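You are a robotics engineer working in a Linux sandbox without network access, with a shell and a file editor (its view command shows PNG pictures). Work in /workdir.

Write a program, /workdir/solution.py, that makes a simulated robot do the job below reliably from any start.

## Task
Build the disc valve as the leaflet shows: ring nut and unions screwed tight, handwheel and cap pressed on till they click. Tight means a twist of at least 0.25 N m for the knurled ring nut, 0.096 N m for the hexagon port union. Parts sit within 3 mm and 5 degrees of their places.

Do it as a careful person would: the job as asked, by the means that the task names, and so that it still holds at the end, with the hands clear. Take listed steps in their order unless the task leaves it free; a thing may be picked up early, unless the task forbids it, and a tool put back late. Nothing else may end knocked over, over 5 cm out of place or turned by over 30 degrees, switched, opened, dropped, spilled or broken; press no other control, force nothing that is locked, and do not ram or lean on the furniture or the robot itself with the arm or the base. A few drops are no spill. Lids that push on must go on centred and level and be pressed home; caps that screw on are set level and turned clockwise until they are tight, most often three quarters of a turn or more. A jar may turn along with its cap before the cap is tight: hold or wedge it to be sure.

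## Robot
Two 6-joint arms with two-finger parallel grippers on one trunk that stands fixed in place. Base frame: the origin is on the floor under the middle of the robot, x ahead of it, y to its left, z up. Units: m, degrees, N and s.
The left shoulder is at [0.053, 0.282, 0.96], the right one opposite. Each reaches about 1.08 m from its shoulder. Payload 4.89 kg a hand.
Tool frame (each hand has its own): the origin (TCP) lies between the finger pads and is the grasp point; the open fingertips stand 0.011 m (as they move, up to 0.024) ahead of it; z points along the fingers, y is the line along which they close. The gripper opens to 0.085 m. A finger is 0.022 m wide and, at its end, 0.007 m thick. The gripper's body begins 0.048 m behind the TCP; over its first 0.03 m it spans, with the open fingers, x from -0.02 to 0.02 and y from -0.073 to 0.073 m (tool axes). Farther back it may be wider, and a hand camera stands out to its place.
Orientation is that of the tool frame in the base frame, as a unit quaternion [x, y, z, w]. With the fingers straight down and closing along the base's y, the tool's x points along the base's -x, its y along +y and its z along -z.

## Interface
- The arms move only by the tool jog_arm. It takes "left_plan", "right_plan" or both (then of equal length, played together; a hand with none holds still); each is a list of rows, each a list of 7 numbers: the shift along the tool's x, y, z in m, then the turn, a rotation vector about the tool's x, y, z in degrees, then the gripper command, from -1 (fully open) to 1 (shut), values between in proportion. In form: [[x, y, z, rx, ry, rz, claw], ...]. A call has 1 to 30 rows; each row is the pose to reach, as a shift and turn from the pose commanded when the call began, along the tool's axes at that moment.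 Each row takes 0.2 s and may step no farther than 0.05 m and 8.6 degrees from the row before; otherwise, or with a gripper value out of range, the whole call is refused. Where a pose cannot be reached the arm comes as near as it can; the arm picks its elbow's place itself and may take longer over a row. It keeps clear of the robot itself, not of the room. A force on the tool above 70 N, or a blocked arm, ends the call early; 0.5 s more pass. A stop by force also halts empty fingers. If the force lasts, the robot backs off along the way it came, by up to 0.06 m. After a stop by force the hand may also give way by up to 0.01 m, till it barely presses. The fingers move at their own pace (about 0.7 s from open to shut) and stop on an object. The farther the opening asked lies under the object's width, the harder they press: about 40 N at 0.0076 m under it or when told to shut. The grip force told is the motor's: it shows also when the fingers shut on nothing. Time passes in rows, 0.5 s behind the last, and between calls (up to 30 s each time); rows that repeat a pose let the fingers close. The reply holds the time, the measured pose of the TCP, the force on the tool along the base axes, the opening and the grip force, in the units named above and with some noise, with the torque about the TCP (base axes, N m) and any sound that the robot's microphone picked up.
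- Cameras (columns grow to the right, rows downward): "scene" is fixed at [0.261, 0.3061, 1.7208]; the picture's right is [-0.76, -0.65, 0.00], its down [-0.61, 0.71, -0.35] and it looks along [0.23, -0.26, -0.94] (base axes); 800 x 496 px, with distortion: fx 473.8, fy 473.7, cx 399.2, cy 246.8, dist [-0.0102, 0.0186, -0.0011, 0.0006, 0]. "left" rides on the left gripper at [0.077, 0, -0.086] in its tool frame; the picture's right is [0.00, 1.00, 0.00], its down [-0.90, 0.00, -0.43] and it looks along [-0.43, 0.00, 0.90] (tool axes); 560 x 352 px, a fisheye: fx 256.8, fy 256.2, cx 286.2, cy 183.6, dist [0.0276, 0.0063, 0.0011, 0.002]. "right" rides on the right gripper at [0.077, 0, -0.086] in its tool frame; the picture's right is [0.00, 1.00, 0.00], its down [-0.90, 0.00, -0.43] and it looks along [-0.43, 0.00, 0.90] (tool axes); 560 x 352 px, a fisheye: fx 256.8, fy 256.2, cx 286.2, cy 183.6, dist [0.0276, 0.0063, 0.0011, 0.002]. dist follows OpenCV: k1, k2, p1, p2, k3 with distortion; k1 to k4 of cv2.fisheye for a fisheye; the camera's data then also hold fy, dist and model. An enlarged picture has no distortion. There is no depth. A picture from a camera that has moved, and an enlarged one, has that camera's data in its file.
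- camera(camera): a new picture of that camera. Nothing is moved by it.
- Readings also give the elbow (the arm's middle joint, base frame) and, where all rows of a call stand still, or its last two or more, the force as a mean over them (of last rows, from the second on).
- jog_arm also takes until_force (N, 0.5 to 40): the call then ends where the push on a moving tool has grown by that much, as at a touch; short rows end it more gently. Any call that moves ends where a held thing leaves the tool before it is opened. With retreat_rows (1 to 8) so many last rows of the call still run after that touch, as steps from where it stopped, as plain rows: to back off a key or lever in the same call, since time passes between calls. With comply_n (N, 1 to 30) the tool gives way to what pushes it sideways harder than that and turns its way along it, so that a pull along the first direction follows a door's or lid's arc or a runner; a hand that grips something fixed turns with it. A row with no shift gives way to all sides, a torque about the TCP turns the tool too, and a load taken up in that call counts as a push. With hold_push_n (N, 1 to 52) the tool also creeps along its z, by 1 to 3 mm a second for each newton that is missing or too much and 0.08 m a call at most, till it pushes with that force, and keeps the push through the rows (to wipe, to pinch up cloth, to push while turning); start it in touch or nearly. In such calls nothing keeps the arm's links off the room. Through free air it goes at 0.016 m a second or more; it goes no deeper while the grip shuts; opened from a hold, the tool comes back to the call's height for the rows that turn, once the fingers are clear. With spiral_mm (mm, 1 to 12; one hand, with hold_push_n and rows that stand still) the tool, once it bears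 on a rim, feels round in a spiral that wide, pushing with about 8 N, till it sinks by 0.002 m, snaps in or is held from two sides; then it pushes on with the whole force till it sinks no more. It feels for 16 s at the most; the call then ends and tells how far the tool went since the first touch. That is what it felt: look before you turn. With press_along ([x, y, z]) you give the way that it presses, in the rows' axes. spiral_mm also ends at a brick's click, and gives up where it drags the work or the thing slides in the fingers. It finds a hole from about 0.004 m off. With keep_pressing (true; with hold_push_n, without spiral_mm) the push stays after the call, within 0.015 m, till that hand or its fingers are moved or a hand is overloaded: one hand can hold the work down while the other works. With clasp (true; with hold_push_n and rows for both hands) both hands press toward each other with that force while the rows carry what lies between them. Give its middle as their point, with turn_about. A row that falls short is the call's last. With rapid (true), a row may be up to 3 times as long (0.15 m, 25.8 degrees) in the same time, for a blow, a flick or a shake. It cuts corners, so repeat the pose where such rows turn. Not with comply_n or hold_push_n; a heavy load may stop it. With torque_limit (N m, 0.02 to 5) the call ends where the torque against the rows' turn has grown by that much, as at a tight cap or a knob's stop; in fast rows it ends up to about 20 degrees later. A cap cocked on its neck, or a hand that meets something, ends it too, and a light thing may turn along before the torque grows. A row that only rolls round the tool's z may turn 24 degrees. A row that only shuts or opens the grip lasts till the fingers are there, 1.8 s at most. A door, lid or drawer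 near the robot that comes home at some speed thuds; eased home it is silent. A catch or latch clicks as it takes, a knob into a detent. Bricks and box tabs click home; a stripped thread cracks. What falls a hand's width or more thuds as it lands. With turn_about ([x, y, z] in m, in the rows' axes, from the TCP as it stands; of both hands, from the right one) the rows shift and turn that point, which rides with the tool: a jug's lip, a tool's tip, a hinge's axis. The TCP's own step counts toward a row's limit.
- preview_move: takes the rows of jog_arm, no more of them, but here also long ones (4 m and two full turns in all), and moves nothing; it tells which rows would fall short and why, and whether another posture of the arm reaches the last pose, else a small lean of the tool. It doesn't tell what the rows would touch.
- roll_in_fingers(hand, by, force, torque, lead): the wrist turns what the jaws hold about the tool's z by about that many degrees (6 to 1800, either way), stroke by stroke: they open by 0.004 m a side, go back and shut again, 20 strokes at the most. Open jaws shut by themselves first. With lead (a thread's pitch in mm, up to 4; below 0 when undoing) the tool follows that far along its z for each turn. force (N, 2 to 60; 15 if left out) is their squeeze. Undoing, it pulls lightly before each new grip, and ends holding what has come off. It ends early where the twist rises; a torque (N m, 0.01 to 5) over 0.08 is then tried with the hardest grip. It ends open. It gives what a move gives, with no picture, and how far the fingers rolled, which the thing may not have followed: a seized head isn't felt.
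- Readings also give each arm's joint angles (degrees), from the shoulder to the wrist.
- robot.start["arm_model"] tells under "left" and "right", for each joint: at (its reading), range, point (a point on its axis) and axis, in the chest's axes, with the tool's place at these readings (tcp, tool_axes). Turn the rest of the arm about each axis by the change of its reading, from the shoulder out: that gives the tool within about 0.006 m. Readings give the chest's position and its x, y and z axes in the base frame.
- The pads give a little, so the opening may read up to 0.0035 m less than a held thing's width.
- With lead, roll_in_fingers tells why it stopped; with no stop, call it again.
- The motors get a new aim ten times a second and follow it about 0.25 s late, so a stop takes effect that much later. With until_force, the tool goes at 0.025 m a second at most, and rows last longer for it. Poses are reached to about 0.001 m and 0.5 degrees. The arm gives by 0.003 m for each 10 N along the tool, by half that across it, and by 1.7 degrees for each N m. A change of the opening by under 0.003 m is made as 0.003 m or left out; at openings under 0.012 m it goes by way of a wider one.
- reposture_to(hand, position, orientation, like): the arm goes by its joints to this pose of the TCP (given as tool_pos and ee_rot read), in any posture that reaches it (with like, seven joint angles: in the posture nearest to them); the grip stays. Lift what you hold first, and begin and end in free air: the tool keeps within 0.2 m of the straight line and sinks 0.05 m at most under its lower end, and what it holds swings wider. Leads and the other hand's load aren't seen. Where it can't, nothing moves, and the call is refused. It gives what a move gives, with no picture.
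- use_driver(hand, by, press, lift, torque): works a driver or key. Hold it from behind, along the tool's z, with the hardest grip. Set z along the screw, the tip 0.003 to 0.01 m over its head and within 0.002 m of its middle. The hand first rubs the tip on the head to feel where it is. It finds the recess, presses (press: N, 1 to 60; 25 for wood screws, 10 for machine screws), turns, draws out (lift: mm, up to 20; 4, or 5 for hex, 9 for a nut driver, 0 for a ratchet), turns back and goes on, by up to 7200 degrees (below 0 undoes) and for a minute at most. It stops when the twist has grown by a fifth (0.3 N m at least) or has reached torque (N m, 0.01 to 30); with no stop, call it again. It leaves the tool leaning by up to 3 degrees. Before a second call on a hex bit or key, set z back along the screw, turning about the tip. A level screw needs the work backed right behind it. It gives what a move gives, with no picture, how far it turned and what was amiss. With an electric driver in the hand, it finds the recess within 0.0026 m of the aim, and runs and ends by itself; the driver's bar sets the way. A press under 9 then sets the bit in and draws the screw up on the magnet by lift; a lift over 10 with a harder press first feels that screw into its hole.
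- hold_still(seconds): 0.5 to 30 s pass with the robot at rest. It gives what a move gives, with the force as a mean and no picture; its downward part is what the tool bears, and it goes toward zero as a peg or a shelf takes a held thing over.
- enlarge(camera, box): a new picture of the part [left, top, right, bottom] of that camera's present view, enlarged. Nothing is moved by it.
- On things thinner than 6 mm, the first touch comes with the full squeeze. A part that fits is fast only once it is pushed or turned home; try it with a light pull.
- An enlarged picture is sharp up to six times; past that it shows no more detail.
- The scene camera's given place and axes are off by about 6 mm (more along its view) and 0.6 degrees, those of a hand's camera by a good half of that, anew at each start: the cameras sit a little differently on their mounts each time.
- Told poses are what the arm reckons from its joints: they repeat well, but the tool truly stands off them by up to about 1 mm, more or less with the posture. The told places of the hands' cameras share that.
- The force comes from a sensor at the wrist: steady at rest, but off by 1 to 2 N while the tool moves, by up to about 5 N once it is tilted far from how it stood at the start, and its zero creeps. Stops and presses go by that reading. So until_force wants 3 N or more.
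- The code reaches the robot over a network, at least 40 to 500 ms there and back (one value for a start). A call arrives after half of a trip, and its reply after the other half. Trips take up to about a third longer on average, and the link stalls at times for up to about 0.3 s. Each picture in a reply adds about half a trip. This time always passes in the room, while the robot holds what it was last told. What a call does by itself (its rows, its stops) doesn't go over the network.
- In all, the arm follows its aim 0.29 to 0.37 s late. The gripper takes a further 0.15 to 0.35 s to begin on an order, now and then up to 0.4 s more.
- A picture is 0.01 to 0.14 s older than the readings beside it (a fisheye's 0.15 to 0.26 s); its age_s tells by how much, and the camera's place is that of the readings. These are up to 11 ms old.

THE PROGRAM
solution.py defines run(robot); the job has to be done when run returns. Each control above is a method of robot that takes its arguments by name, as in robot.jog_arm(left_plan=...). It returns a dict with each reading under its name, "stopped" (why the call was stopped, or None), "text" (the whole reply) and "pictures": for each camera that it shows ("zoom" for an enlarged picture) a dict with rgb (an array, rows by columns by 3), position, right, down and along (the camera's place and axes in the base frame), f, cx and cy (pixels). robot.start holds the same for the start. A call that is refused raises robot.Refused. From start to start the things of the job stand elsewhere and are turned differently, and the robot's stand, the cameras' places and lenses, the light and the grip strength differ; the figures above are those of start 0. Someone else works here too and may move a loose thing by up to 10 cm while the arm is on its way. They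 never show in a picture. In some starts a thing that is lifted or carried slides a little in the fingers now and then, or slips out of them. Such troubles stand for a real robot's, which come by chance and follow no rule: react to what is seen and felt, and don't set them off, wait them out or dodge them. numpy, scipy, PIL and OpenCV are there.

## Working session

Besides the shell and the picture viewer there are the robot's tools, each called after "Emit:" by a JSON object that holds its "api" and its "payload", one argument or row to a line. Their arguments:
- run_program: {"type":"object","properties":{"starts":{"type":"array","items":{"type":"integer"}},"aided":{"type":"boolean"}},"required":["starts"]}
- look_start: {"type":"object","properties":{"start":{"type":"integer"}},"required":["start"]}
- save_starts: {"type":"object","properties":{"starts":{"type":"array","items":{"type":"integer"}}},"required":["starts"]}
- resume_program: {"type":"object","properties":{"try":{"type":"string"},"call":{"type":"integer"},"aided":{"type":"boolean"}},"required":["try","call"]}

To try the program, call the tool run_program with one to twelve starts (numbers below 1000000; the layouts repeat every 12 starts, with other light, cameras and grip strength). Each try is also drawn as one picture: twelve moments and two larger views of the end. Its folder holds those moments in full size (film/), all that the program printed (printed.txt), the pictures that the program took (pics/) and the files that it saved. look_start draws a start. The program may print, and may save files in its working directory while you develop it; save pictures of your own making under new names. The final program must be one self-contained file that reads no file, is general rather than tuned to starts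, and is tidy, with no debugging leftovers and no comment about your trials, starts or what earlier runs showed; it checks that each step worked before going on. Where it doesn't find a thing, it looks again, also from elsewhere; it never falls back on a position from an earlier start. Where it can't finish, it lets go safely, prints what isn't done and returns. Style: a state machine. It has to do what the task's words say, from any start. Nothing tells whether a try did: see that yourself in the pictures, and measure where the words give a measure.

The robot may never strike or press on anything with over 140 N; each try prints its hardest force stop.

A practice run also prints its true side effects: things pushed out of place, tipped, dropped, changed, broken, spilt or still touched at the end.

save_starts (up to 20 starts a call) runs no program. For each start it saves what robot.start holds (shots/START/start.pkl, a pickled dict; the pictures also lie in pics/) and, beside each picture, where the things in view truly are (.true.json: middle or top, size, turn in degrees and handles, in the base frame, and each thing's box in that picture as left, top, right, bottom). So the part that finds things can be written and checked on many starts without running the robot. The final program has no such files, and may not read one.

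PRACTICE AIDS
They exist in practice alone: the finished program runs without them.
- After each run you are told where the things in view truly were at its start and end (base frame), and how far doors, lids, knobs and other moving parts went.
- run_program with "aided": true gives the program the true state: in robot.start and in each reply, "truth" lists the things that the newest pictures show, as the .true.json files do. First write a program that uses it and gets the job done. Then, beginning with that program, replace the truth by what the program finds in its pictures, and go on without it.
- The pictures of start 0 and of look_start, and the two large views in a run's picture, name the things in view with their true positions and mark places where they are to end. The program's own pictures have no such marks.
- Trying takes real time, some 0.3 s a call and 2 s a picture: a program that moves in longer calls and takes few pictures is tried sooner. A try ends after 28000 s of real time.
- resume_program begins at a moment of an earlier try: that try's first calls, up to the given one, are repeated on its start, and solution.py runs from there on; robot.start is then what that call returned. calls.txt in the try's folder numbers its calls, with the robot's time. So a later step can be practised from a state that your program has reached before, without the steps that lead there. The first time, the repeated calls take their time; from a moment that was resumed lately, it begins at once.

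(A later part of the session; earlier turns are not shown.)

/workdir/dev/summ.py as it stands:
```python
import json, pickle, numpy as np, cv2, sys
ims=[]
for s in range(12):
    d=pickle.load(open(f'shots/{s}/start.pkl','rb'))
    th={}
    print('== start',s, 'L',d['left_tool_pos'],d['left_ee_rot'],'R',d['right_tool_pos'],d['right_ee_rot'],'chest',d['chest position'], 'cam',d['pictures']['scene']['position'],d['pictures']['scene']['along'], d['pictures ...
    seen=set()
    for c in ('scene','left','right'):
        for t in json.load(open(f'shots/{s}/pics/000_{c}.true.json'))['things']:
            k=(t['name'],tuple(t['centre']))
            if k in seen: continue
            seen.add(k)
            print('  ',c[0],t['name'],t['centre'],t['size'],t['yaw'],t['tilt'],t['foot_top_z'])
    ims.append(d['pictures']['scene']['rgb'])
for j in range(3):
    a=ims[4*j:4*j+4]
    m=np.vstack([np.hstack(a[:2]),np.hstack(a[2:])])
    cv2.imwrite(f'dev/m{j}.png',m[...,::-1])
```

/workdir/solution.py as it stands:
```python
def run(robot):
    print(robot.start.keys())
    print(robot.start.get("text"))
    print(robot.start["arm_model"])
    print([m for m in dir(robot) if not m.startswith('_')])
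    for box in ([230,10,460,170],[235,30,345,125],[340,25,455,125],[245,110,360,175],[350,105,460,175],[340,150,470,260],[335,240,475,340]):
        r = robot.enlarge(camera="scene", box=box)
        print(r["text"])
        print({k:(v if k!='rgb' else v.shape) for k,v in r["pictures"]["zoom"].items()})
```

View /workdir/dev/m0.png

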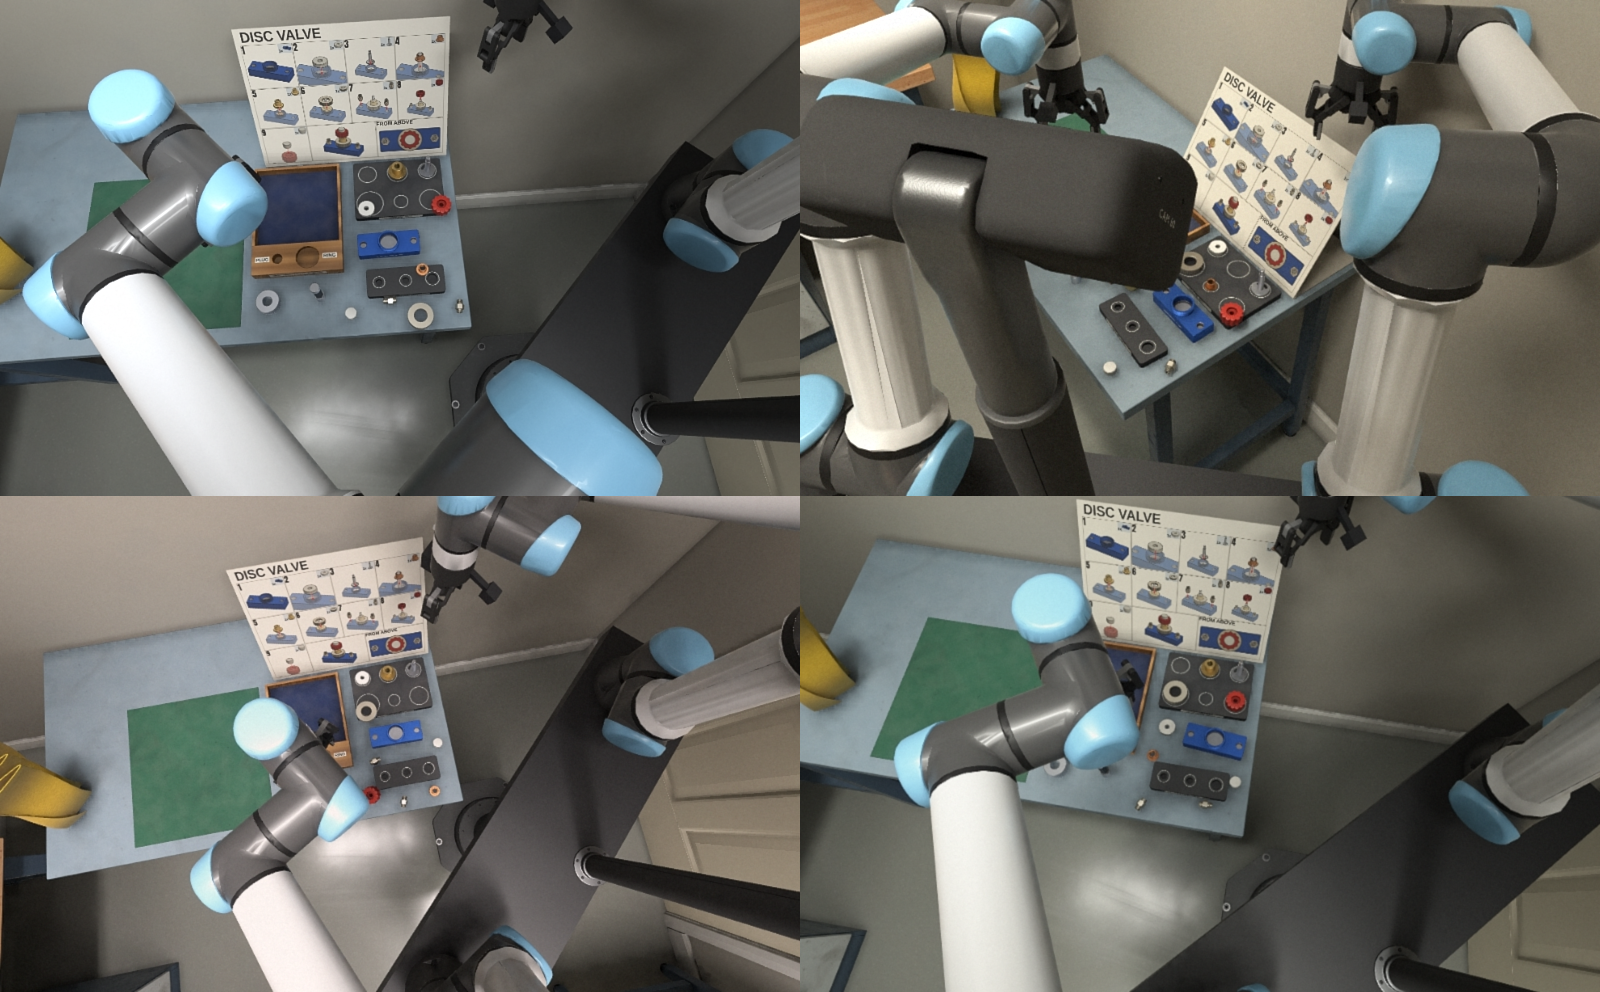

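View /workdir/dev/m1.png

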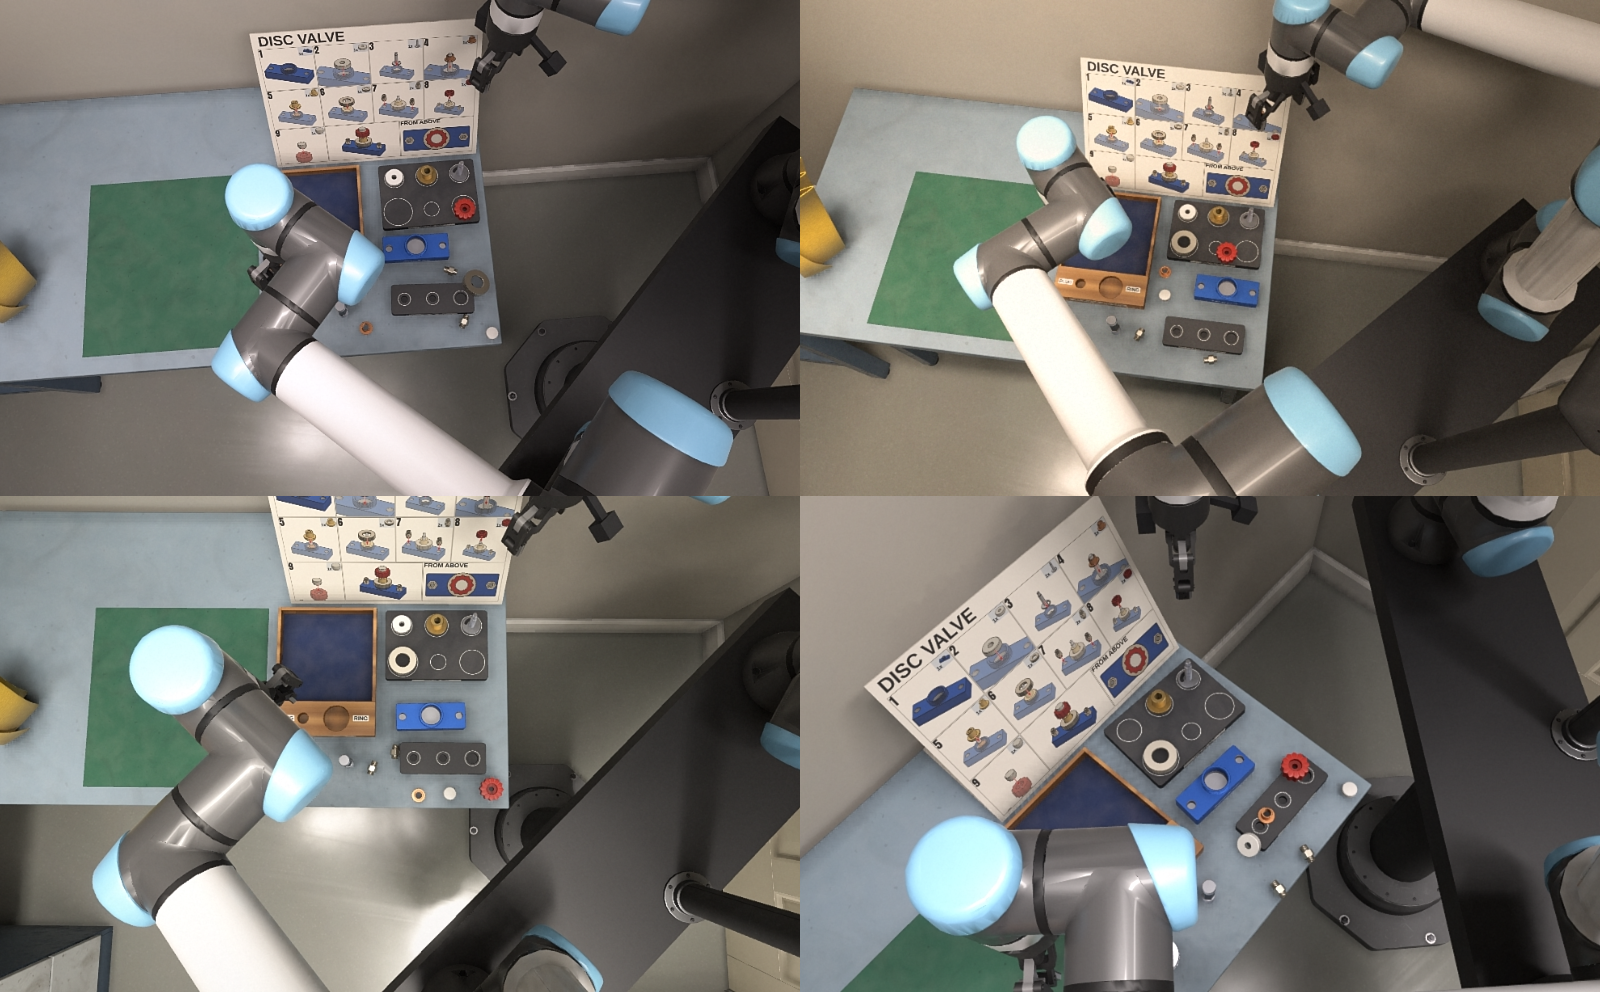

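View /workdir/dev/m2.png

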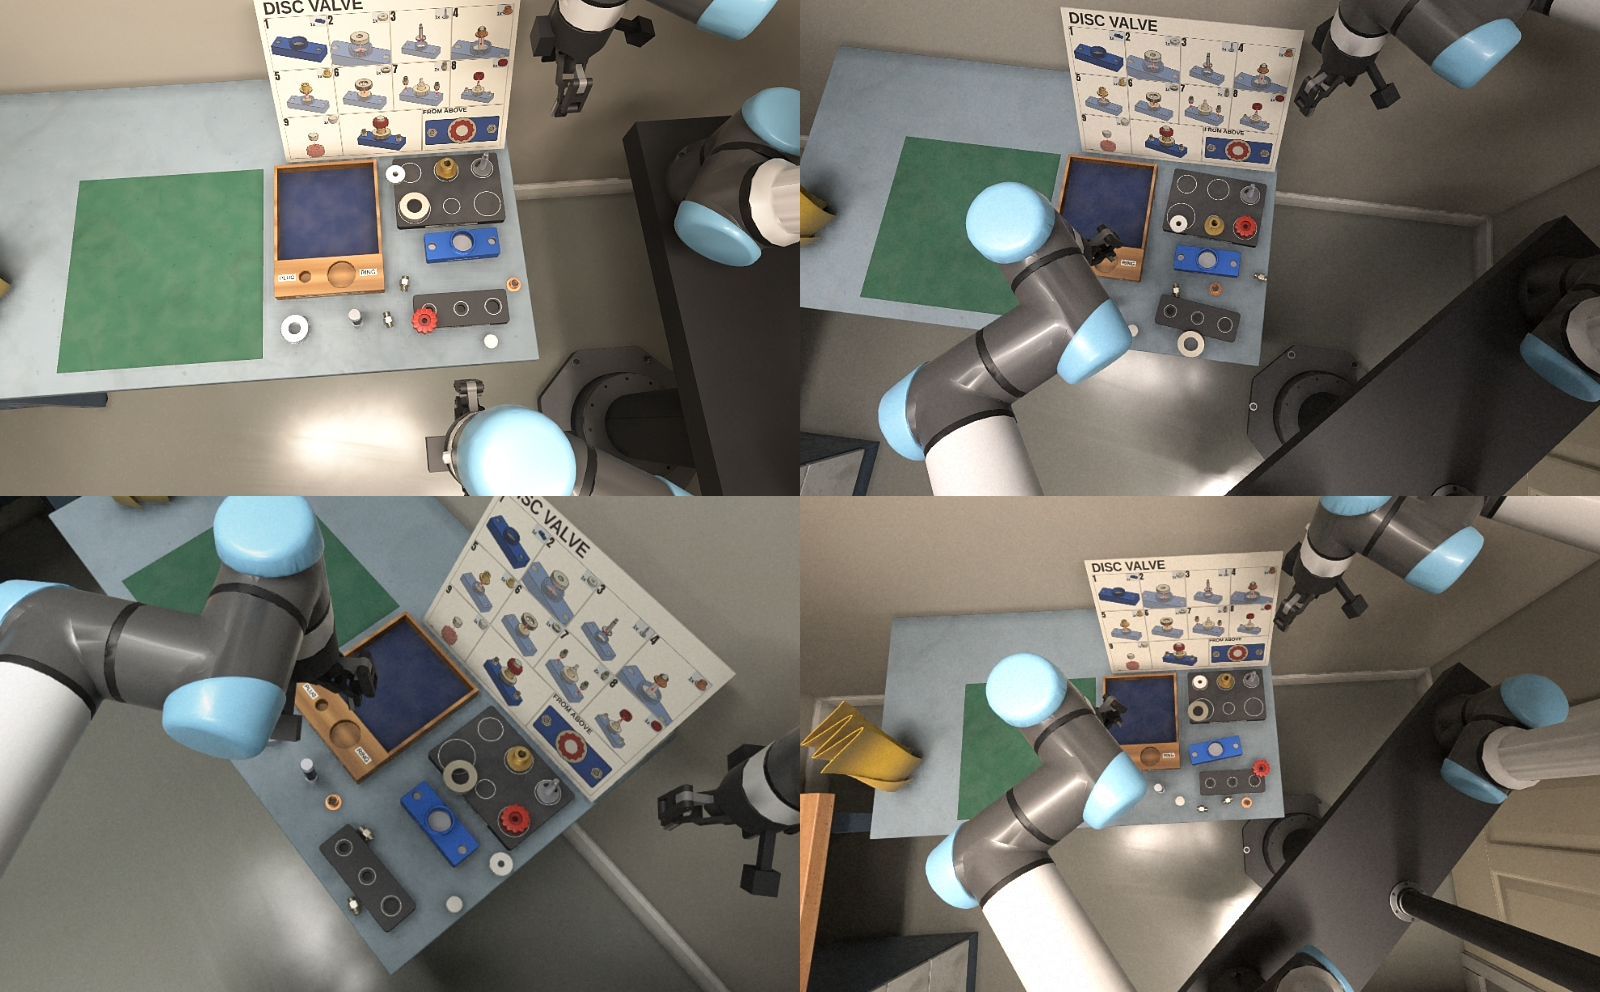

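Emit:
{"api": "save_starts", "payload": {
  "starts": [12,13,14,20,25,32,37,49,100,1001]
}}

```text
shots/12: start.pkl, pics/000_scene.true.json, pics/000_right.true.json, pics/000_left.true.json
shots/13: start.pkl, pics/000_scene.true.json, pics/000_right.true.json, pics/000_left.true.json
shots/14: start.pkl, pics/000_scene.true.json, pics/000_right.true.json, pics/000_left.true.json
shots/20: start.pkl, pics/000_scene.true.json, pics/000_right.true.json, pics/000_left.true.json
shots/25: start.pkl, pics/000_scene.true.json, pics/000_right.true.json, pics/000_left.true.json
shots/32: start.pkl, pics/000_scene.true.json, pics/000_right.true.json, pics/000_left.true.json
shots/37: start.pkl, pics/000_scene.true.json, pics/000_right.true.json, pics/000_left.true.json
shots/49: start.pkl, pics/000_scene.true.json, pics/000_right.true.json, pics/000_left.true.json
shots/100: start.pkl, pics/000_scene.true.json, pics/000_right.true.json, pics/000_left.true.json
shots/1001: start.pkl, pics/000_scene.true.json, pics/000_right.true.json, pics/000_left.true.json
```

```bash
cd /workdir; sed -i 's/for s in range(12):/for s in [12, 13, 14, 20, 25, 32, 37, 49, 100, 1001,0,1]:/' dev/summ.py; python3 dev/summ.py | grep -E "==|body|bonnet|union"; python3 -c "
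import pickle
d=pickle.load(open('shots/13/start.pkl','rb'))
print({k:{a:b for a,b in v.items() if a!='rgb'} for k,v in d['pictures'].items()})
print(d.keys())
"; which gcc g++ cc; python3 -m pip list 2>/dev/null | head -30; ls /usr/local/lib/python3*/site-packages
```

```text
== start 12 L [0.6204, 0.2086, 1.0609] [0.001, 1.0, 0.0, -0.001] R [0.6303, -0.2675, 1.0468] [0.0, 1.0, 0.0, -0.001] chest [-0.0, -0.0001, 0.9599] cam [0.354  0.2318 1.7418] [ 0.1469 -0.1893 -0.9709] 407.5 (496, 800, 3) (352, 560, 3) 256.8
   s blue valve body [0.514, 0.05, 0.759] [0.132, 0.05, 0.038] -134.0 0 [0.74, 0.778]
   s brass valve bonnet [0.614, -0.093, 0.771] [0.041, 0.041, 0.029] 148.0 0 [0.756, 0.785]
   s hexagon port union [0.431, 0.141, 0.749] [0.02, 0.017, 0.027] 135.0 90 [0.739, 0.76]
   s hexagon port union [0.314, 0.056, 0.748] [0.02, 0.017, 0.027] 37.0 90 [0.74, 0.757]
== start 13 L [0.5448, 0.2572, 1.0226] [0.0, 1.0, -0.001, 0.0] R [0.5371, -0.2752, 1.0634] [0.001, 1.0, 0.0, 0.0] chest [-0.0001, 0.0, 0.9601] cam [0.2237 0.0634 1.7063] [ 0.2819 -0.0654 -0.9572] 488.1 (496, 800, 3) (352, 560, 3) 256.8
   s blue valve body [0.492, 0.002, 0.759] [0.132, 0.05, 0.038] -134.0 0 [0.74, 0.778]
   s brass valve bonnet [0.554, 0.11, 0.757] [0.041, 0.041, 0.029] -101.0 114 [0.724, 0.789]
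   s hexagon port union [0.367, 0.005, 0.748] [0.02, 0.017, 0.027] -103.0 90 [0.74, 0.757]
   s hexagon port union [0.593, 0.077, 0.748] [0.02, 0.017, 0.027] 162.0 90 [0.74, 0.757]
== start 14 L [0.5383, 0.2759, 1.0173] [-0.001, 1.0, 0.0, 0.0] R [0.5588, -0.2319, 1.0174] [0.0, 1.0, 0.0, 0.0] chest [0.0001, 0.0001, 0.96] cam [0.2132 0.1185 1.7084] [ 0.268  -0.0853 -0.9596] 446.5 (496, 800, 3) (352, 560, 3) 256.8
   s blue valve body [0.47, -0.007, 0.759] [0.132, 0.05, 0.038] -136.0 0 [0.74, 0.778]
   s brass valve bonnet [0.578, -0.129, 0.771] [0.041, 0.041, 0.029] 148.0 0 [0.756, 0.785]
   s hexagon port union [0.356, 0.123, 0.748] [0.02, 0.017, 0.027] 27.0 90 [0.74, 0.757]
   s hexagon port union [0.474, 0.079, 0.748] [0.02, 0.017, 0.027] -35.0 90 [0.74, 0.757]
== start 20 L [0.5575, -0.0578, 1.0815] [0.0, 1.0, 0.0, 0.0] R [0.3897, -0.5939, 1.01] [0.0, 1.0, -0.001, 0.0] chest [-0.0, -0.0002, 0.9599] cam [ 0.5348 -0.1345  1.6902] [ 0.0134 -0.2463 -0.9691] 612.1 (496, 800, 3) (352, 560, 3) 256.8
   s blue valve body [0.505, -0.351, 0.759] [0.132, 0.05, 0.038] -179.0 0 [0.74, 0.778]
   s brass valve bonnet [0.518, -0.5, 0.771] [0.041, 0.041, 0.029] 103.0 0 [0.756, 0.785]
   s hexagon port union [0.612, -0.288, 0.748] [0.02, 0.017, 0.027] 170.0 90 [0.74, 0.757]
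   s hexagon port union [0.645, -0.226, 0.748] [0.02, 0.017, 0.027] 12.0 90 [0.74, 0.757]
== start 25 L [0.677, 0.2932, 1.0452] [0.0, 1.0, 0.0, 0.0] R [0.547, -0.2736, 1.0137] [0.002, 1.0, 0.002, -0.001] chest [-0.0001, 0.0, 0.96] cam [0.278  0.2441 1.7098] [ 0.2177 -0.2577 -0.9414] 536.0 (496, 800, 3) (352, 560, 3) 256.8
   s blue valve body [0.492, 0.002, 0.759] [0.132, 0.05, 0.038] -134.0 0 [0.74, 0.778]
   s brass valve bonnet [0.554, 0.11, 0.757] [0.041, 0.041, 0.029] -101.0 114 [0.724, 0.789]
   s hexagon port union [0.367, 0.005, 0.748] [0.02, 0.017, 0.027] -103.0 90 [0.74, 0.757]
   s hexagon port union [0.593, 0.077, 0.748] [0.02, 0.017, 0.027] 162.0 90 [0.74, 0.757]
== start 32 L [0.4703, -0.063, 1.0169] [0.0, 1.0, 0.0, 0.0] R [0.4212, -0.5498, 0.9882] [0.0, 1.0, 0.0, 0.0] chest [0.0, -0.0, 0.9601] cam [ 0.682  -0.0785  1.6669] [-0.0958 -0.2994 -0.9493] 536.0 (496, 800, 3) (352, 560, 3) 256.8
   s blue valve body [0.505, -0.351, 0.759] [0.132, 0.05, 0.038] -179.0 0 [0.74, 0.778]
   s brass valve bonnet [0.518, -0.5, 0.771] [0.041, 0.041, 0.029] 103.0 0 [0.756, 0.785]
   s hexagon port union [0.612, -0.288, 0.748] [0.02, 0.017, 0.027] 170.0 90 [0.74, 0.757]
   s hexagon port union [0.645, -0.226, 0.748] [0.02, 0.017, 0.027] 12.0 90 [0.74, 0.757]
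== start 37 L [0.5659, 0.2345, 1.0125] [-0.001, 1.0, -0.001, -0.001] R [0.5833, -0.2959, 1.0324] [0.0, 1.0, 0.0, 0.001] chest [-0.0001, -0.0, 0.96] cam [0.2503 0.1432 1.7074] [ 0.2323 -0.1428 -0.9621] 489.3 (496, 800, 3) (352, 560, 3) 256.8
   s blue valve body [0.492, 0.002, 0.759] [0.132, 0.05, 0.038] -134.0 0 [0.74, 0.778]
   s brass valve bonnet [0.554, 0.11, 0.757] [0.041, 0.041, 0.029] -101.0 114 [0.724, 0.789]
   s hexagon port union [0.367, 0.005, 0.748] [0.02, 0.017, 0.027] -103.0 90 [0.74, 0.757]
   s hexagon port union [0.593, 0.077, 0.748] [0.02, 0.017, 0.027] 162.0 90 [0.74, 0.757]
== start 49 L [0.5712, 0.1584, 1.0624] [0.0, 1.0, 0.0, 0.0] R [0.5163, -0.2186, 1.0267] [0.0, 1.0, 0.0, 0.0] chest [0.0001, -0.0001, 0.9601] cam [0.1942 0.1172 1.6789] [ 0.3209 -0.0928 -0.9426] 494.4 (496, 800, 3) (352, 560, 3) 256.8
   s blue valve body [0.492, 0.002, 0.759] [0.132, 0.05, 0.038] -134.0 0 [0.74, 0.778]
   s brass valve bonnet [0.554, 0.11, 0.757] [0.041, 0.041, 0.029] -101.0 114 [0.724, 0.789]
   s hexagon port union [0.367, 0.005, 0.748] [0.02, 0.017, 0.027] -103.0 90 [0.74, 0.757]
   s hexagon port union [0.593, 0.077, 0.748] [0.02, 0.017, 0.027] 162.0 90 [0.74, 0.757]
== start 100 L [0.6055, 0.3055, 1.037] [0.001, 1.0, 0.0, -0.001] R [0.5469, -0.1217, 0.9835] [0.0, 1.0, 0.0, 0.0] chest [-0.0002, 0.0, 0.96] cam [0.3252 0.278  1.6974] [ 0.227  -0.1568 -0.9612] 515.5 (496, 800, 3) (352, 560, 3) 256.8
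   s blue valve body [0.558, 0.142, 0.759] [0.132, 0.05, 0.038] -136.0 0 [0.74, 0.778]
   s brass valve bonnet [0.64, 0.009, 0.771] [0.041, 0.041, 0.029] 148.0 0 [0.756, 0.785]
   s hexagon port union [0.475, 0.132, 0.748] [0.02, 0.017, 0.027] 115.0 90 [0.736, 0.761]
   s hexagon port union [0.389, 0.193, 0.748] [0.02, 0.017, 0.027] 16.0 90 [0.74, 0.757]
== start 1001 L [0.6664, 0.3933, 1.0348] [0.0, 1.0, 0.0, 0.0] R [0.5466, -0.127, 1.0647] [0.0, 1.0, 0.0, 0.0] chest [0.0001, -0.0001, 0.9599] cam [0.289  0.3084 1.755 ] [ 0.2434 -0.2285 -0.9426] 654.4 (496, 800, 3) (352, 560, 3) 256.8
   s blue valve body [0.401, 0.069, 0.759] [0.132, 0.05, 0.038] -136.0 0 [0.74, 0.778]
   s brass valve bonnet [0.543, -0.023, 0.771] [0.041, 0.041, 0.029] 148.0 0 [0.756, 0.785]
   s hexagon port union [0.308, 0.185, 0.748] [0.02, 0.017, 0.027] 148.0 90 [0.74, 0.757]
   s hexagon port union [0.438, 0.268, 0.748] [0.02, 0.017, 0.027] -158.0 90 [0.74, 0.757]
== start 0 L [0.6554, 0.2546, 1.0386] [0.0, 1.0, 0.0, 0.0] R [0.5287, -0.292, 1.032] [0.0, 1.0, 0.0, 0.0] chest [0.0001, 0.0, 0.96] cam [0.261  0.3061 1.7208] [ 0.2266 -0.2632 -0.9378] 473.8 (496, 800, 3) (352, 560, 3) 256.8
   s blue valve body [0.514, 0.05, 0.759] [0.132, 0.05, 0.038] -134.0 0 [0.74, 0.778]
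   s brass valve bonnet [0.614, -0.093, 0.771] [0.041, 0.041, 0.029] 148.0 0 [0.756, 0.785]
   s hexagon port union [0.431, 0.141, 0.749] [0.02, 0.017, 0.027] 135.0 90 [0.739, 0.76]
   s hexagon port union [0.314, 0.056, 0.748] [0.02, 0.017, 0.027] 37.0 90 [0.74, 0.757]
== start 1 L [0.6487, 0.2304, 1.033] [0.0, 1.0, 0.0, 0.0] R [0.6618, -0.2571, 1.0731] [-0.001, 1.0, 0.0, 0.0] chest [-0.0001, -0.0003, 0.9599] cam [-0.2816 -0.1357  1.7436] [ 0.6855  0.0994 -0.7212] 654.4 (496, 800, 3) (352, 560, 3) 256.8
   s blue valve body [0.492, 0.002, 0.759] [0.132, 0.05, 0.038] -134.0 0 [0.74, 0.778]
   s brass valve bonnet [0.554, 0.11, 0.757] [0.041, 0.041, 0.029] -101.0 114 [0.724, 0.789]
   s hexagon port union [0.367, 0.005, 0.748] [0.02, 0.017, 0.027] -103.0 90 [0.74, 0.757]
   s hexagon port union [0.593, 0.077, 0.748] [0.02, 0.017, 0.027] 162.0 90 [0.74, 0.757]
{'scene': {'position': array([0.2237, 0.0634, 1.7063]), 'right': array([-0.2259, -0.9742,  0.    ]), 'down': array([-0.9325,  0.2162, -0.2894]), 'along': array([ 0.2819, -0.0654, -0.9572]), 'f': 488.1, 'cx': 399.2, 'cy': 246.8, 'fy': 488.0, 'dist': array([-0.0102,  0.0186, -0.0011,  0.0006,  0.    ]), 'model': 'radial', 'age_s': 0.028}, 'right': {'position': array([ 0.4607, -0.2753,  1.1503]), 'right': array([0.0019, 1.    , 0.0012]), 'down': array([ 0.903 , -0.0022,  0.4298]), 'along': array([ 4.298e-01,  2.000e-04, -9.030e-01]), 'f': 256.8, 'cx': 286.2, 'cy': 183.6, 'fy': 256.2, 'dist': array([0.0276, 0.0063, 0.0011, 0.002 ]), 'model': 'fisheye', 'age_s': 0.218}, 'left': {'position': array([0.4673, 0.257 , 1.1088]), 'right': array([ 7.e-04,  1.e+00, -5.e-04]), 'down': array([ 9.028e-01, -4.000e-04,  4.301e-01]), 'along': array([ 4.301e-01, -7.000e-04, -9.028e-01]), 'f': 256.8, 'cx': 286.2, 'cy': 183.6, 'fy': 256.2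, 'dist': array([0.0276, 0.0063, 0.0011, 0.002 ]), 'model': 'fisheye', 'age_s': 0.21}}
dict_keys(['stopped', 'text', 'clock', 'left_tool_pos', 'left_ee_rot', 'left_contact_force', 'left_wrist_torque', 'left_opening', 'left_gripper_force', 'left_joint angles', 'left_elbow', 'right_tool_pos', 'right_ee_rot', 'right_contact_force', 'right_wrist_torque', 'right_opening', 'right_gripper_force', 'right_joint angles', 'right_elbow', 'chest position', 'chest axes', 'pictures', 'arm_model'])which: no gcc in (/usr/local/sbin:/usr/local/bin:/usr/sbin:/usr/bin:/sbin:/bin)
which: no g++ in (/usr/local/sbin:/usr/local/bin:/usr/sbin:/usr/bin:/sbin:/bin)
which: no cc in (/usr/local/sbin:/usr/local/bin:/usr/sbin:/usr/bin:/sbin:/bin)
```

```bash
cd /workdir; cat > dev/lib0.py <<'EOF'
import numpy as np, math, pickle, os, time
from scipy.spatial.transform import Rotation as Rot

def rz(a): return Rot.from_euler('z', a, degrees=True).as_matrix()
def down(yaw, tilt=0.0):
    """tool pointing down; yaw = direction the camera looks toward (0: +x); tilt>0 leans tool z toward that direction"""
    R0=np.array([[-1.,0,0],[0,1,0],[0,0,-1]])
    return rz(yaw) @ Rot.from_euler('y', -tilt, degrees=True).as_matrix() @ R0

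class Arm:
    def __init__(s, robot, side):
        s.robot=robot; s.side=side; s.last=robot.start; s.claw=-1.0
        s.sync(robot.start)
    def sync(s, r):
        s.last=r
        s.p=np.array(r[s.side+'_tool_pos'],float); s.R=Rot.from_quat(r[s.side+'_ee_rot']).as_matrix()
    def rows(s, p, R, claw=None, step=0.045, ang=8.0, hold=0):
        claw=s.claw if claw is None else claw
        d=s.R.T@(np.array(p)-s.p); w=Rot.from_matrix(s.R.T@R).as_rotvec(degrees=True)
        n=max(1,math.ceil(np.linalg.norm(d)/step),math.ceil(np.linalg.norm(w)/ang))
        return d,w,n
    def go(s,p,R=None,claw=None,step=0.045,ang=8.0,hold=0,**kw):
        R=s.R if R is None else R
        if claw is not None: s.claw=claw
        while True:
            d,w,n=s.rows(p,R,step=step,ang=ang)
            m=min(n,30-hold)
            rows=[[*map(float,d*k/n),*map(float,w*k/n),float(s.claw)] for k in range(1,m+1)]
            if m==n: rows+= [rows[-1]]*hold
            r=s.robot.jog_arm(**{s.side+'_plan':rows},**kw)
            s.sync(r)
            if m==n or r['stopped']: return r
    def grip(s,w,n=3):
        s.claw=float(np.clip(1-2*w/0.085,-1,1))
        r=s.robot.jog_arm(**{s.side+'_plan':[[0,0,0,0,0,0,s.claw]]*n}); s.sync(r); return r

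CAM=np.array([0.077,0,-0.086])
def project(pic,P):
    P=np.atleast_2d(P)-pic['position']
    x=P@pic['right'];y=P@pic['down'];z=P@pic['along']
    if pic.get('model')=='fisheye':
        r=np.hypot(x,y); th=np.arctan2(r,z); k=pic['dist']
        td=th*(1+k[0]*th**2+k[1]*th**4+k[2]*th**6+k[3]*th**8); sc=td/np.maximum(r,1e-12)
        return np.stack([pic['f']*x*sc+pic['cx'],pic['fy']*y*sc+pic['cy']],1)
    return np.stack([pic['f']*x/z+pic['cx'],pic.get('fy',pic['f'])*y/z+pic['cy']],1)
def campic(arm):
    a=math.atan2(0.4306,0.9025)
    st=dict(arm.robot.start['pictures'][arm.side])
    st.update(position=arm.p+arm.R@CAM,right=arm.R[:,1],down=arm.R@np.array([-math.cos(a),0,-math.sin(a)]),along=arm.R@np.array([-math.sin(a),0,math.cos(a)]))
    return st
def zoom(arm,P,rad):
    pic=campic(arm); uv=project(pic,P)[0]; d=np.linalg.norm(P-pic['position']); h=rad/d*257
    box=[uv[0]-h*1.59,uv[1]-h,uv[0]+h*1.59,uv[1]+h]
    box=[int(round(np.clip(b,0,m))) for b,m in zip(box,(560,352,560,352))]
    return arm.robot.enlarge(camera=arm.side,box=box)
def brief(r,side):
    return f"t={r['clock']} p={r[side+'_tool_pos']} F={r[side+'_contact_force']} T={r[side+'_wrist_torque']} w={r[side+'_opening']} g={r[side+'_gripper_force']} stop={r['stopped']}"
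EOF
cat > dev/e1.py <<'EOF'
def run(robot):
    print(os.getcwd(), os.listdir('.'))
    L=Arm(robot,'left')
    T={}
    for t in robot.start['truth']:
        T.setdefault(t['name'],[]).append(t)
    print(T.keys())
    t0=time.time()
    r=L.go([0.5,0.1,1.0],down(-45))
    print(r['text']); print(r.keys(), r['pictures'].keys(), time.time()-t0)
    for name in ['blue valve body','white valve seat','slotted valve spindle','bronze thrust bearing','brass valve bonnet','knurled ring nut','hexagon port union','red valve handwheel','white handwheel cap']:
        t=T[name][-1]; c=np.array(t['centre'])
        R=down(-45)
        p=c+[0,0,0.085]
        L.go([L.p[0],L.p[1],0.87],R)
        L.go([p[0],p[1],0.87],R)
        r=L.go(p,R,hold=1)
        print(name, brief(r,'left'), p)
        r=zoom(L,c,max(t['size'])*0.65)
        print(r['text'],{k:(v if k!='rgb' else v.shape) for k,v in r["pictures"]["zoom"].items()}, time.time()-t0)
        # from above
        p=c+[0,0,0.06]; p[2]=0.84; p-= R@np.array([0.077,0,0])*0.9
        if name in ('slotted valve spindle','brass valve bonnet'): continue
        r=L.go(p,R,hold=1)
        r=zoom(L,c,max(t['size'])*0.65)
EOF
cat dev/lib0.py dev/e1.py > solution.py
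```

```text
(no output)
```

Emit:
{"api": "run_program", "payload": {
  "starts": [0],
  "aided": true
}}

```text
start 0: the program ran to its end; ended at 54 s after 51 calls; force stops 0; side effects: none; picture: runs/004_start0/film.png
truly, at the start (base frame, m): blue valve body middle [0.514, 0.05, 0.759], turned -134.0 degrees; white valve seat middle [0.604, 0.021, 0.761], turned 126.0 degrees; slotted valve spindle middle [0.566, -0.141, 0.781], turned -24.0 degrees; bronze thrust bearing middle [0.423, 0.047, 0.763], turned -79.0 degrees; brass valve bonnet middle [0.614, -0.093, 0.771], turned 148.0 degrees; knurled ring nut middle [0.363, 0.124, 0.747], turned 145.0 degrees; hexagon port union middle [0.431, 0.141, 0.749], turned 135.0 degrees; hexagon port union middle [0.314, 0.056, 0.748], turned 37.0 degrees; red valve handwheel middle [0.484, -0.091, 0.765], turned 135.0 degrees; white handwheel cap middle [0.474, 0.213, 0.748], turned 29.0 degrees; steel plug gauge middle [0.547, 0.229, 0.78], turned 169.0 degrees; steel ring gauge middle [0.619, 0.308, 0.751], turned -121.0 degrees; wooden gauge case middle [0.704, 0.136, 0.753], turned -135.0 degrees; disc valve leaflet middle [0.778, -0.127, 0.873], turned -135.0 degrees; black kit board middle [0.587, -0.066, 0.748], turned -135.0 degrees; black kit board middle [0.434, 0.088, 0.748], turned -135.0 degrees
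truly, at the end (base frame, m): blue valve body middle [0.514, 0.05, 0.759], turned -134.0 degrees; white valve seat middle [0.604, 0.021, 0.761], turned 126.0 degrees; slotted valve spindle middle [0.566, -0.141, 0.781], turned -24.0 degrees; bronze thrust bearing middle [0.423, 0.047, 0.763], turned -79.0 degrees; brass valve bonnet middle [0.614, -0.093, 0.771], turned 148.0 degrees; knurled ring nut middle [0.363, 0.124, 0.747], turned 145.0 degrees; hexagon port union middle [0.431, 0.141, 0.749], turned 135.0 degrees; hexagon port union middle [0.314, 0.056, 0.748], turned 37.0 degrees; red valve handwheel middle [0.484, -0.091, 0.765], turned 135.0 degrees; white handwheel cap middle [0.474, 0.213, 0.748], turned 29.0 degrees; steel plug gauge middle [0.547, 0.229, 0.78], turned 169.0 degrees; black kit board middle [0.434, 0.088, 0.748], turned -135.0 degrees; wooden gauge case middle [0.704, 0.136, 0.753], turned -135.0 degrees; steel ring gauge middle [0.619, 0.308, 0.751], turned -121.0 degrees; black kit board middle [0.587, -0.066, 0.748], turned -135.0 degrees; disc valve leaflet middle [0.778, -0.127, 0.873], turned -135.0 degrees
7, 0.0038]), 'down': array([ 0.6382, -0.6376,  0.4313]), 'along': array([ 0.3081, -0.3018, -0.9022]), 'f': 1947.4, 'cx': 293.1, 'cy': 323.0, 'age_s': 0.189, 'rgb': (560, 560, 3)} 30.49156928062439
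brass valve bonnet t=28.4 p=[0.6142, -0.0931, 0.8558] F=[0.7, -0.6, 0.2] T=[0.08, 0.11, 0.02] w=0.0853 g=0.1 stop=None [ 0.614 -0.093  0.856]
4.71 times; it has an f, cx and cy of its own {'position': array([ 0.5593, -0.0394,  0.9419]), 'right': array([0.7053, 0.7089, 0.0027]), 'down': array([ 0.6377, -0.6361,  0.4345]), 'along': array([ 0.3097, -0.3047, -0.9007]), 'f': 1209.5, 'cx': 281.0, 'cy': 309.9, 'age_s': 0.166, 'rgb': (560, 560, 3)} 38.208802700042725
knurled ring nut t=33.5 p=[0.3625, 0.1245, 0.8319] F=[-0.6, -0.4, 0.2] T=[0.06, -0.08, 0.01] w=0.0853 g=0.0 stop=None [0.363 0.124 0.832]
3.51 times; it has an f, cx and cy of its own {'position': array([0.3083, 0.1785, 0.9183]), 'right': array([ 0.705 ,  0.7092, -0.0047]), 'down': array([ 0.6413, -0.6346,  0.4313]), 'along': array([ 0.3029, -0.3071, -0.9022]), 'f': 902.6, 'cx': 278.7, 'cy': 297.0, 'age_s': 0.167, 'rgb': (560, 560, 3)} 43.54543375968933
hexagon port union t=39.2 p=[0.3139, 0.0561, 0.8333] F=[0.1, 0.2, -0.1] T=[-0.03, 0.02, 0.01] w=0.0853 g=0.0 stop=None [0.314 0.056 0.833]
7.19 times; it has an f, cx and cy of its own {'position': array([0.2596, 0.1101, 0.9191]), 'right': array([0.7116, 0.7026, 0.0045]), 'down': array([ 0.6325, -0.6433,  0.4314]), 'along': array([ 0.306 , -0.3041, -0.9021]), 'f': 1847.2, 'cx': 285.2, 'cy': 320.8, 'age_s': 0.174, 'rgb': (560, 560, 3)} 50.2663996219635
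red valve handwheel t=45.1 p=[0.4843, -0.0914, 0.8502] F=[-0.2, -0.4, 0.0] T=[0.05, -0.01, 0.02] w=0.0853 g=0.1 stop=None [ 0.484 -0.091  0.85 ]
4.59 times; it has an f, cx and cy of its own {'position': array([ 0.4299, -0.0376,  0.9365]), 'right': array([ 0.7054,  0.7088, -0.0043]), 'down': array([ 0.6403, -0.6346,  0.4328]), 'along': array([ 0.304 , -0.3081, -0.9015]), 'f': 1178.4, 'cx': 278.4, 'cy': 311.1, 'age_s': 0.175, 'rgb': (560, 560, 3)} 57.13624715805054
white handwheel cap t=51.9 p=[0.4745, 0.2134, 0.8335] F=[0.7, 0.2, -0.1] T=[-0.03, 0.1, 0.02] w=0.0853 g=0.1 stop=None [0.474 0.213 0.833]
8.14 times; it has an f, cx and cy of its own {'position': array([0.4202, 0.2665, 0.9199]), 'right': array([0.7062, 0.708 , 0.0036]), 'down': array([ 0.6397, -0.6402,  0.4253]), 'along': array([ 0.3034, -0.298 , -0.9051]), 'f': 2089.1, 'cx': 290.0, 'cy': 322.1, 'age_s': 0.195, 'rgb': (560, 560, 3)} 64.8487720489502
```

```bash
cd /workdir; head -c 2500 runs/004_start0/printed.txt; ls runs/004_start0/pics | head -80; cat > dev/mont.py <<'EOF'
import sys, cv2, numpy as np
def mont(files,out,cols=3,size=None):
    ims=[cv2.imread(f) if isinstance(f,str) else f for f in files]
    if size: ims=[cv2.resize(i,(size,int(size*i.shape[0]/i.shape[1])),interpolation=cv2.INTER_AREA) for i in ims]
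    h=max(i.shape[0] for i in ims); w=max(i.shape[1] for i in ims)
    rows=-(-len(ims)//cols); M=np.zeros((rows*h,cols*w,3),np.uint8)
    for k,i in enumerate(ims):
        M[k//cols*h:k//cols*h+i.shape[0],k%cols*w:k%cols*w+i.shape[1]]=i
        if isinstance(files[k],str): cv2.putText(M,files[k].split('/')[-1][:-4],(k%cols*w+4,k//cols*h+16),0,0.5,(0,255,255),1)
    cv2.imwrite(out,M)
if __name__=='__main__':
    mont(sys.argv[4:],sys.argv[1],int(sys.argv[2]),int(sys.argv[3]) or None)
EOF
z=(runs/004_start0/pics/*zoom.png); python3 dev/mont.py dev/a.png 3 0 ${z[@]:0:6};  python3 dev/mont.py dev/b.png 3 0 ${z[@]:6:6}; python3 dev/mont.py dev/c.png 2 0 ${z[@]:12:6}
```

```text
/workdir/runs/004_start0 ['.link', 'solution.py', 'printed.txt', 'pics']
dict_keys(['blue valve body', 'white valve seat', 'slotted valve spindle', 'bronze thrust bearing', 'brass valve bonnet', 'knurled ring nut', 'hexagon port union', 'red valve handwheel', 'white handwheel cap', 'steel plug gauge', 'steel ring gauge', 'wooden gauge case', 'disc valve leaflet', 'black kit board'])
clock: 2.0
left_tool_pos: [0.4998, 0.0997, 1.0005]
left_ee_rot: [0.382, 0.924, 0.004, 0.0]
left_contact_force: [0.3, -0.6, -0.7]
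left_wrist_torque: [0.07, 0.05, 0.01]
left_opening: 0.0853
left_gripper_force: 0.0
left_joint angles: [22.0, 8.2, 0.0, 102.5, 110.7, 90.3, -23.0]
left_elbow: [0.1138, 0.3911, 1.381]
right_tool_pos: [0.5286, -0.292, 1.032]
right_ee_rot: [0.0, 1.0, 0.0, 0.0]
right_contact_force: [-0.4, -0.2, -0.4]
right_wrist_torque: [0.02, -0.05, 0.0]
right_opening: 0.0853
right_gripper_force: 0.0
right_joint angles: [-0.7, -1.2, 0.0, 107.6, 106.4, 90.0, -0.7]
right_elbow: [0.051, -0.4129, 1.385]
left joints allow a turn about the tool's z of: [150.0, -190.0]
chest position: [-0.0, 0.0, 0.96]
chest axes: [[1.0, 0.0, 0.0001], [0.0, 1.0, 0.0], [-0.0001, 0.0, 1.0]]
dict_keys(['stopped', 'text', 'clock', 'left_tool_pos', 'left_ee_rot', 'left_contact_force', 'left_wrist_torque', 'left_opening', 'left_gripper_force', 'left_joint angles', 'left_elbow', 'right_tool_pos', 'right_ee_rot', 'right_contact_force', 'right_wrist_torque', 'right_opening', 'right_gripper_force', 'right_joint angles', 'right_elbow', "left joints allow a turn about the tool's z of", 'chest position', 'chest axes', 'truth', 'pictures']) dict_keys([]) 2.306593656539917
blue valve body t=6.1 p=[0.5139, 0.0505, 0.8443] F=[0.2, 0.1, 0.3] T=[-0.03, 0.04, 0.01] w=0.0853 g=0.0 stop=None [0.514 0.05  0.844]
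1.15 times; it has an f, cx and cy of its own {'position': array([0.459 , 0.1042, 0.9305]), 'right': array([ 7.056e-01,  7.086e-01, -7.000e-04]), 'down': array([ 0.6392, -0.636 ,  0.4324]), 'along': array([ 0.306 , -0.3055, -0.9017]), 'f': 295.0, 'cx': 281.3, 'cy': 289.6, 'age_s': 0.164, 'rgb': (560, 560, 3)} 8.594489097595215
white valve seat t=11.7 p=[0.6042, 0.0208, 0.8457] F=[-0.5, -0.6, 0.4] T=[0.08, -0.06, 0.02] w=0.0853 g=0.1 stop=None [0.604 0.021 0.846]
5.38 times; it has an f, cx and cy of its own {'position': array([0.5496, 0.0747, 0.9321]), 'right': array([ 0.7057,  0.7085, -0.0036]), 'down': array([ 0.6406, -0.6358,  0.4306]), 'along': array([ 0.3028, -0.3062, -0.9025]), 'f': 1382.6, 'cx': 275.4, 000_left.json
000_left.png
000_right.json
000_right.png
000_scene.json
000_scene.png
006_zoom.json
006_zoom.png
008_zoom.json
008_zoom.png
013_zoom.json
013_zoom.png
015_zoom.json
015_zoom.png
020_zoom.json
020_zoom.png
024_zoom.json
024_zoom.png
027_zoom.json
027_zoom.png
031_zoom.json
031_zoom.png
036_zoom.json
036_zoom.png
039_zoom.json
039_zoom.png
043_zoom.json
043_zoom.png
046_zoom.json
046_zoom.png
050_zoom.json
050_zoom.png
053_zoom.json
053_zoom.png
058_zoom.json
058_zoom.png
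060_zoom.json
060_zoom.png
```

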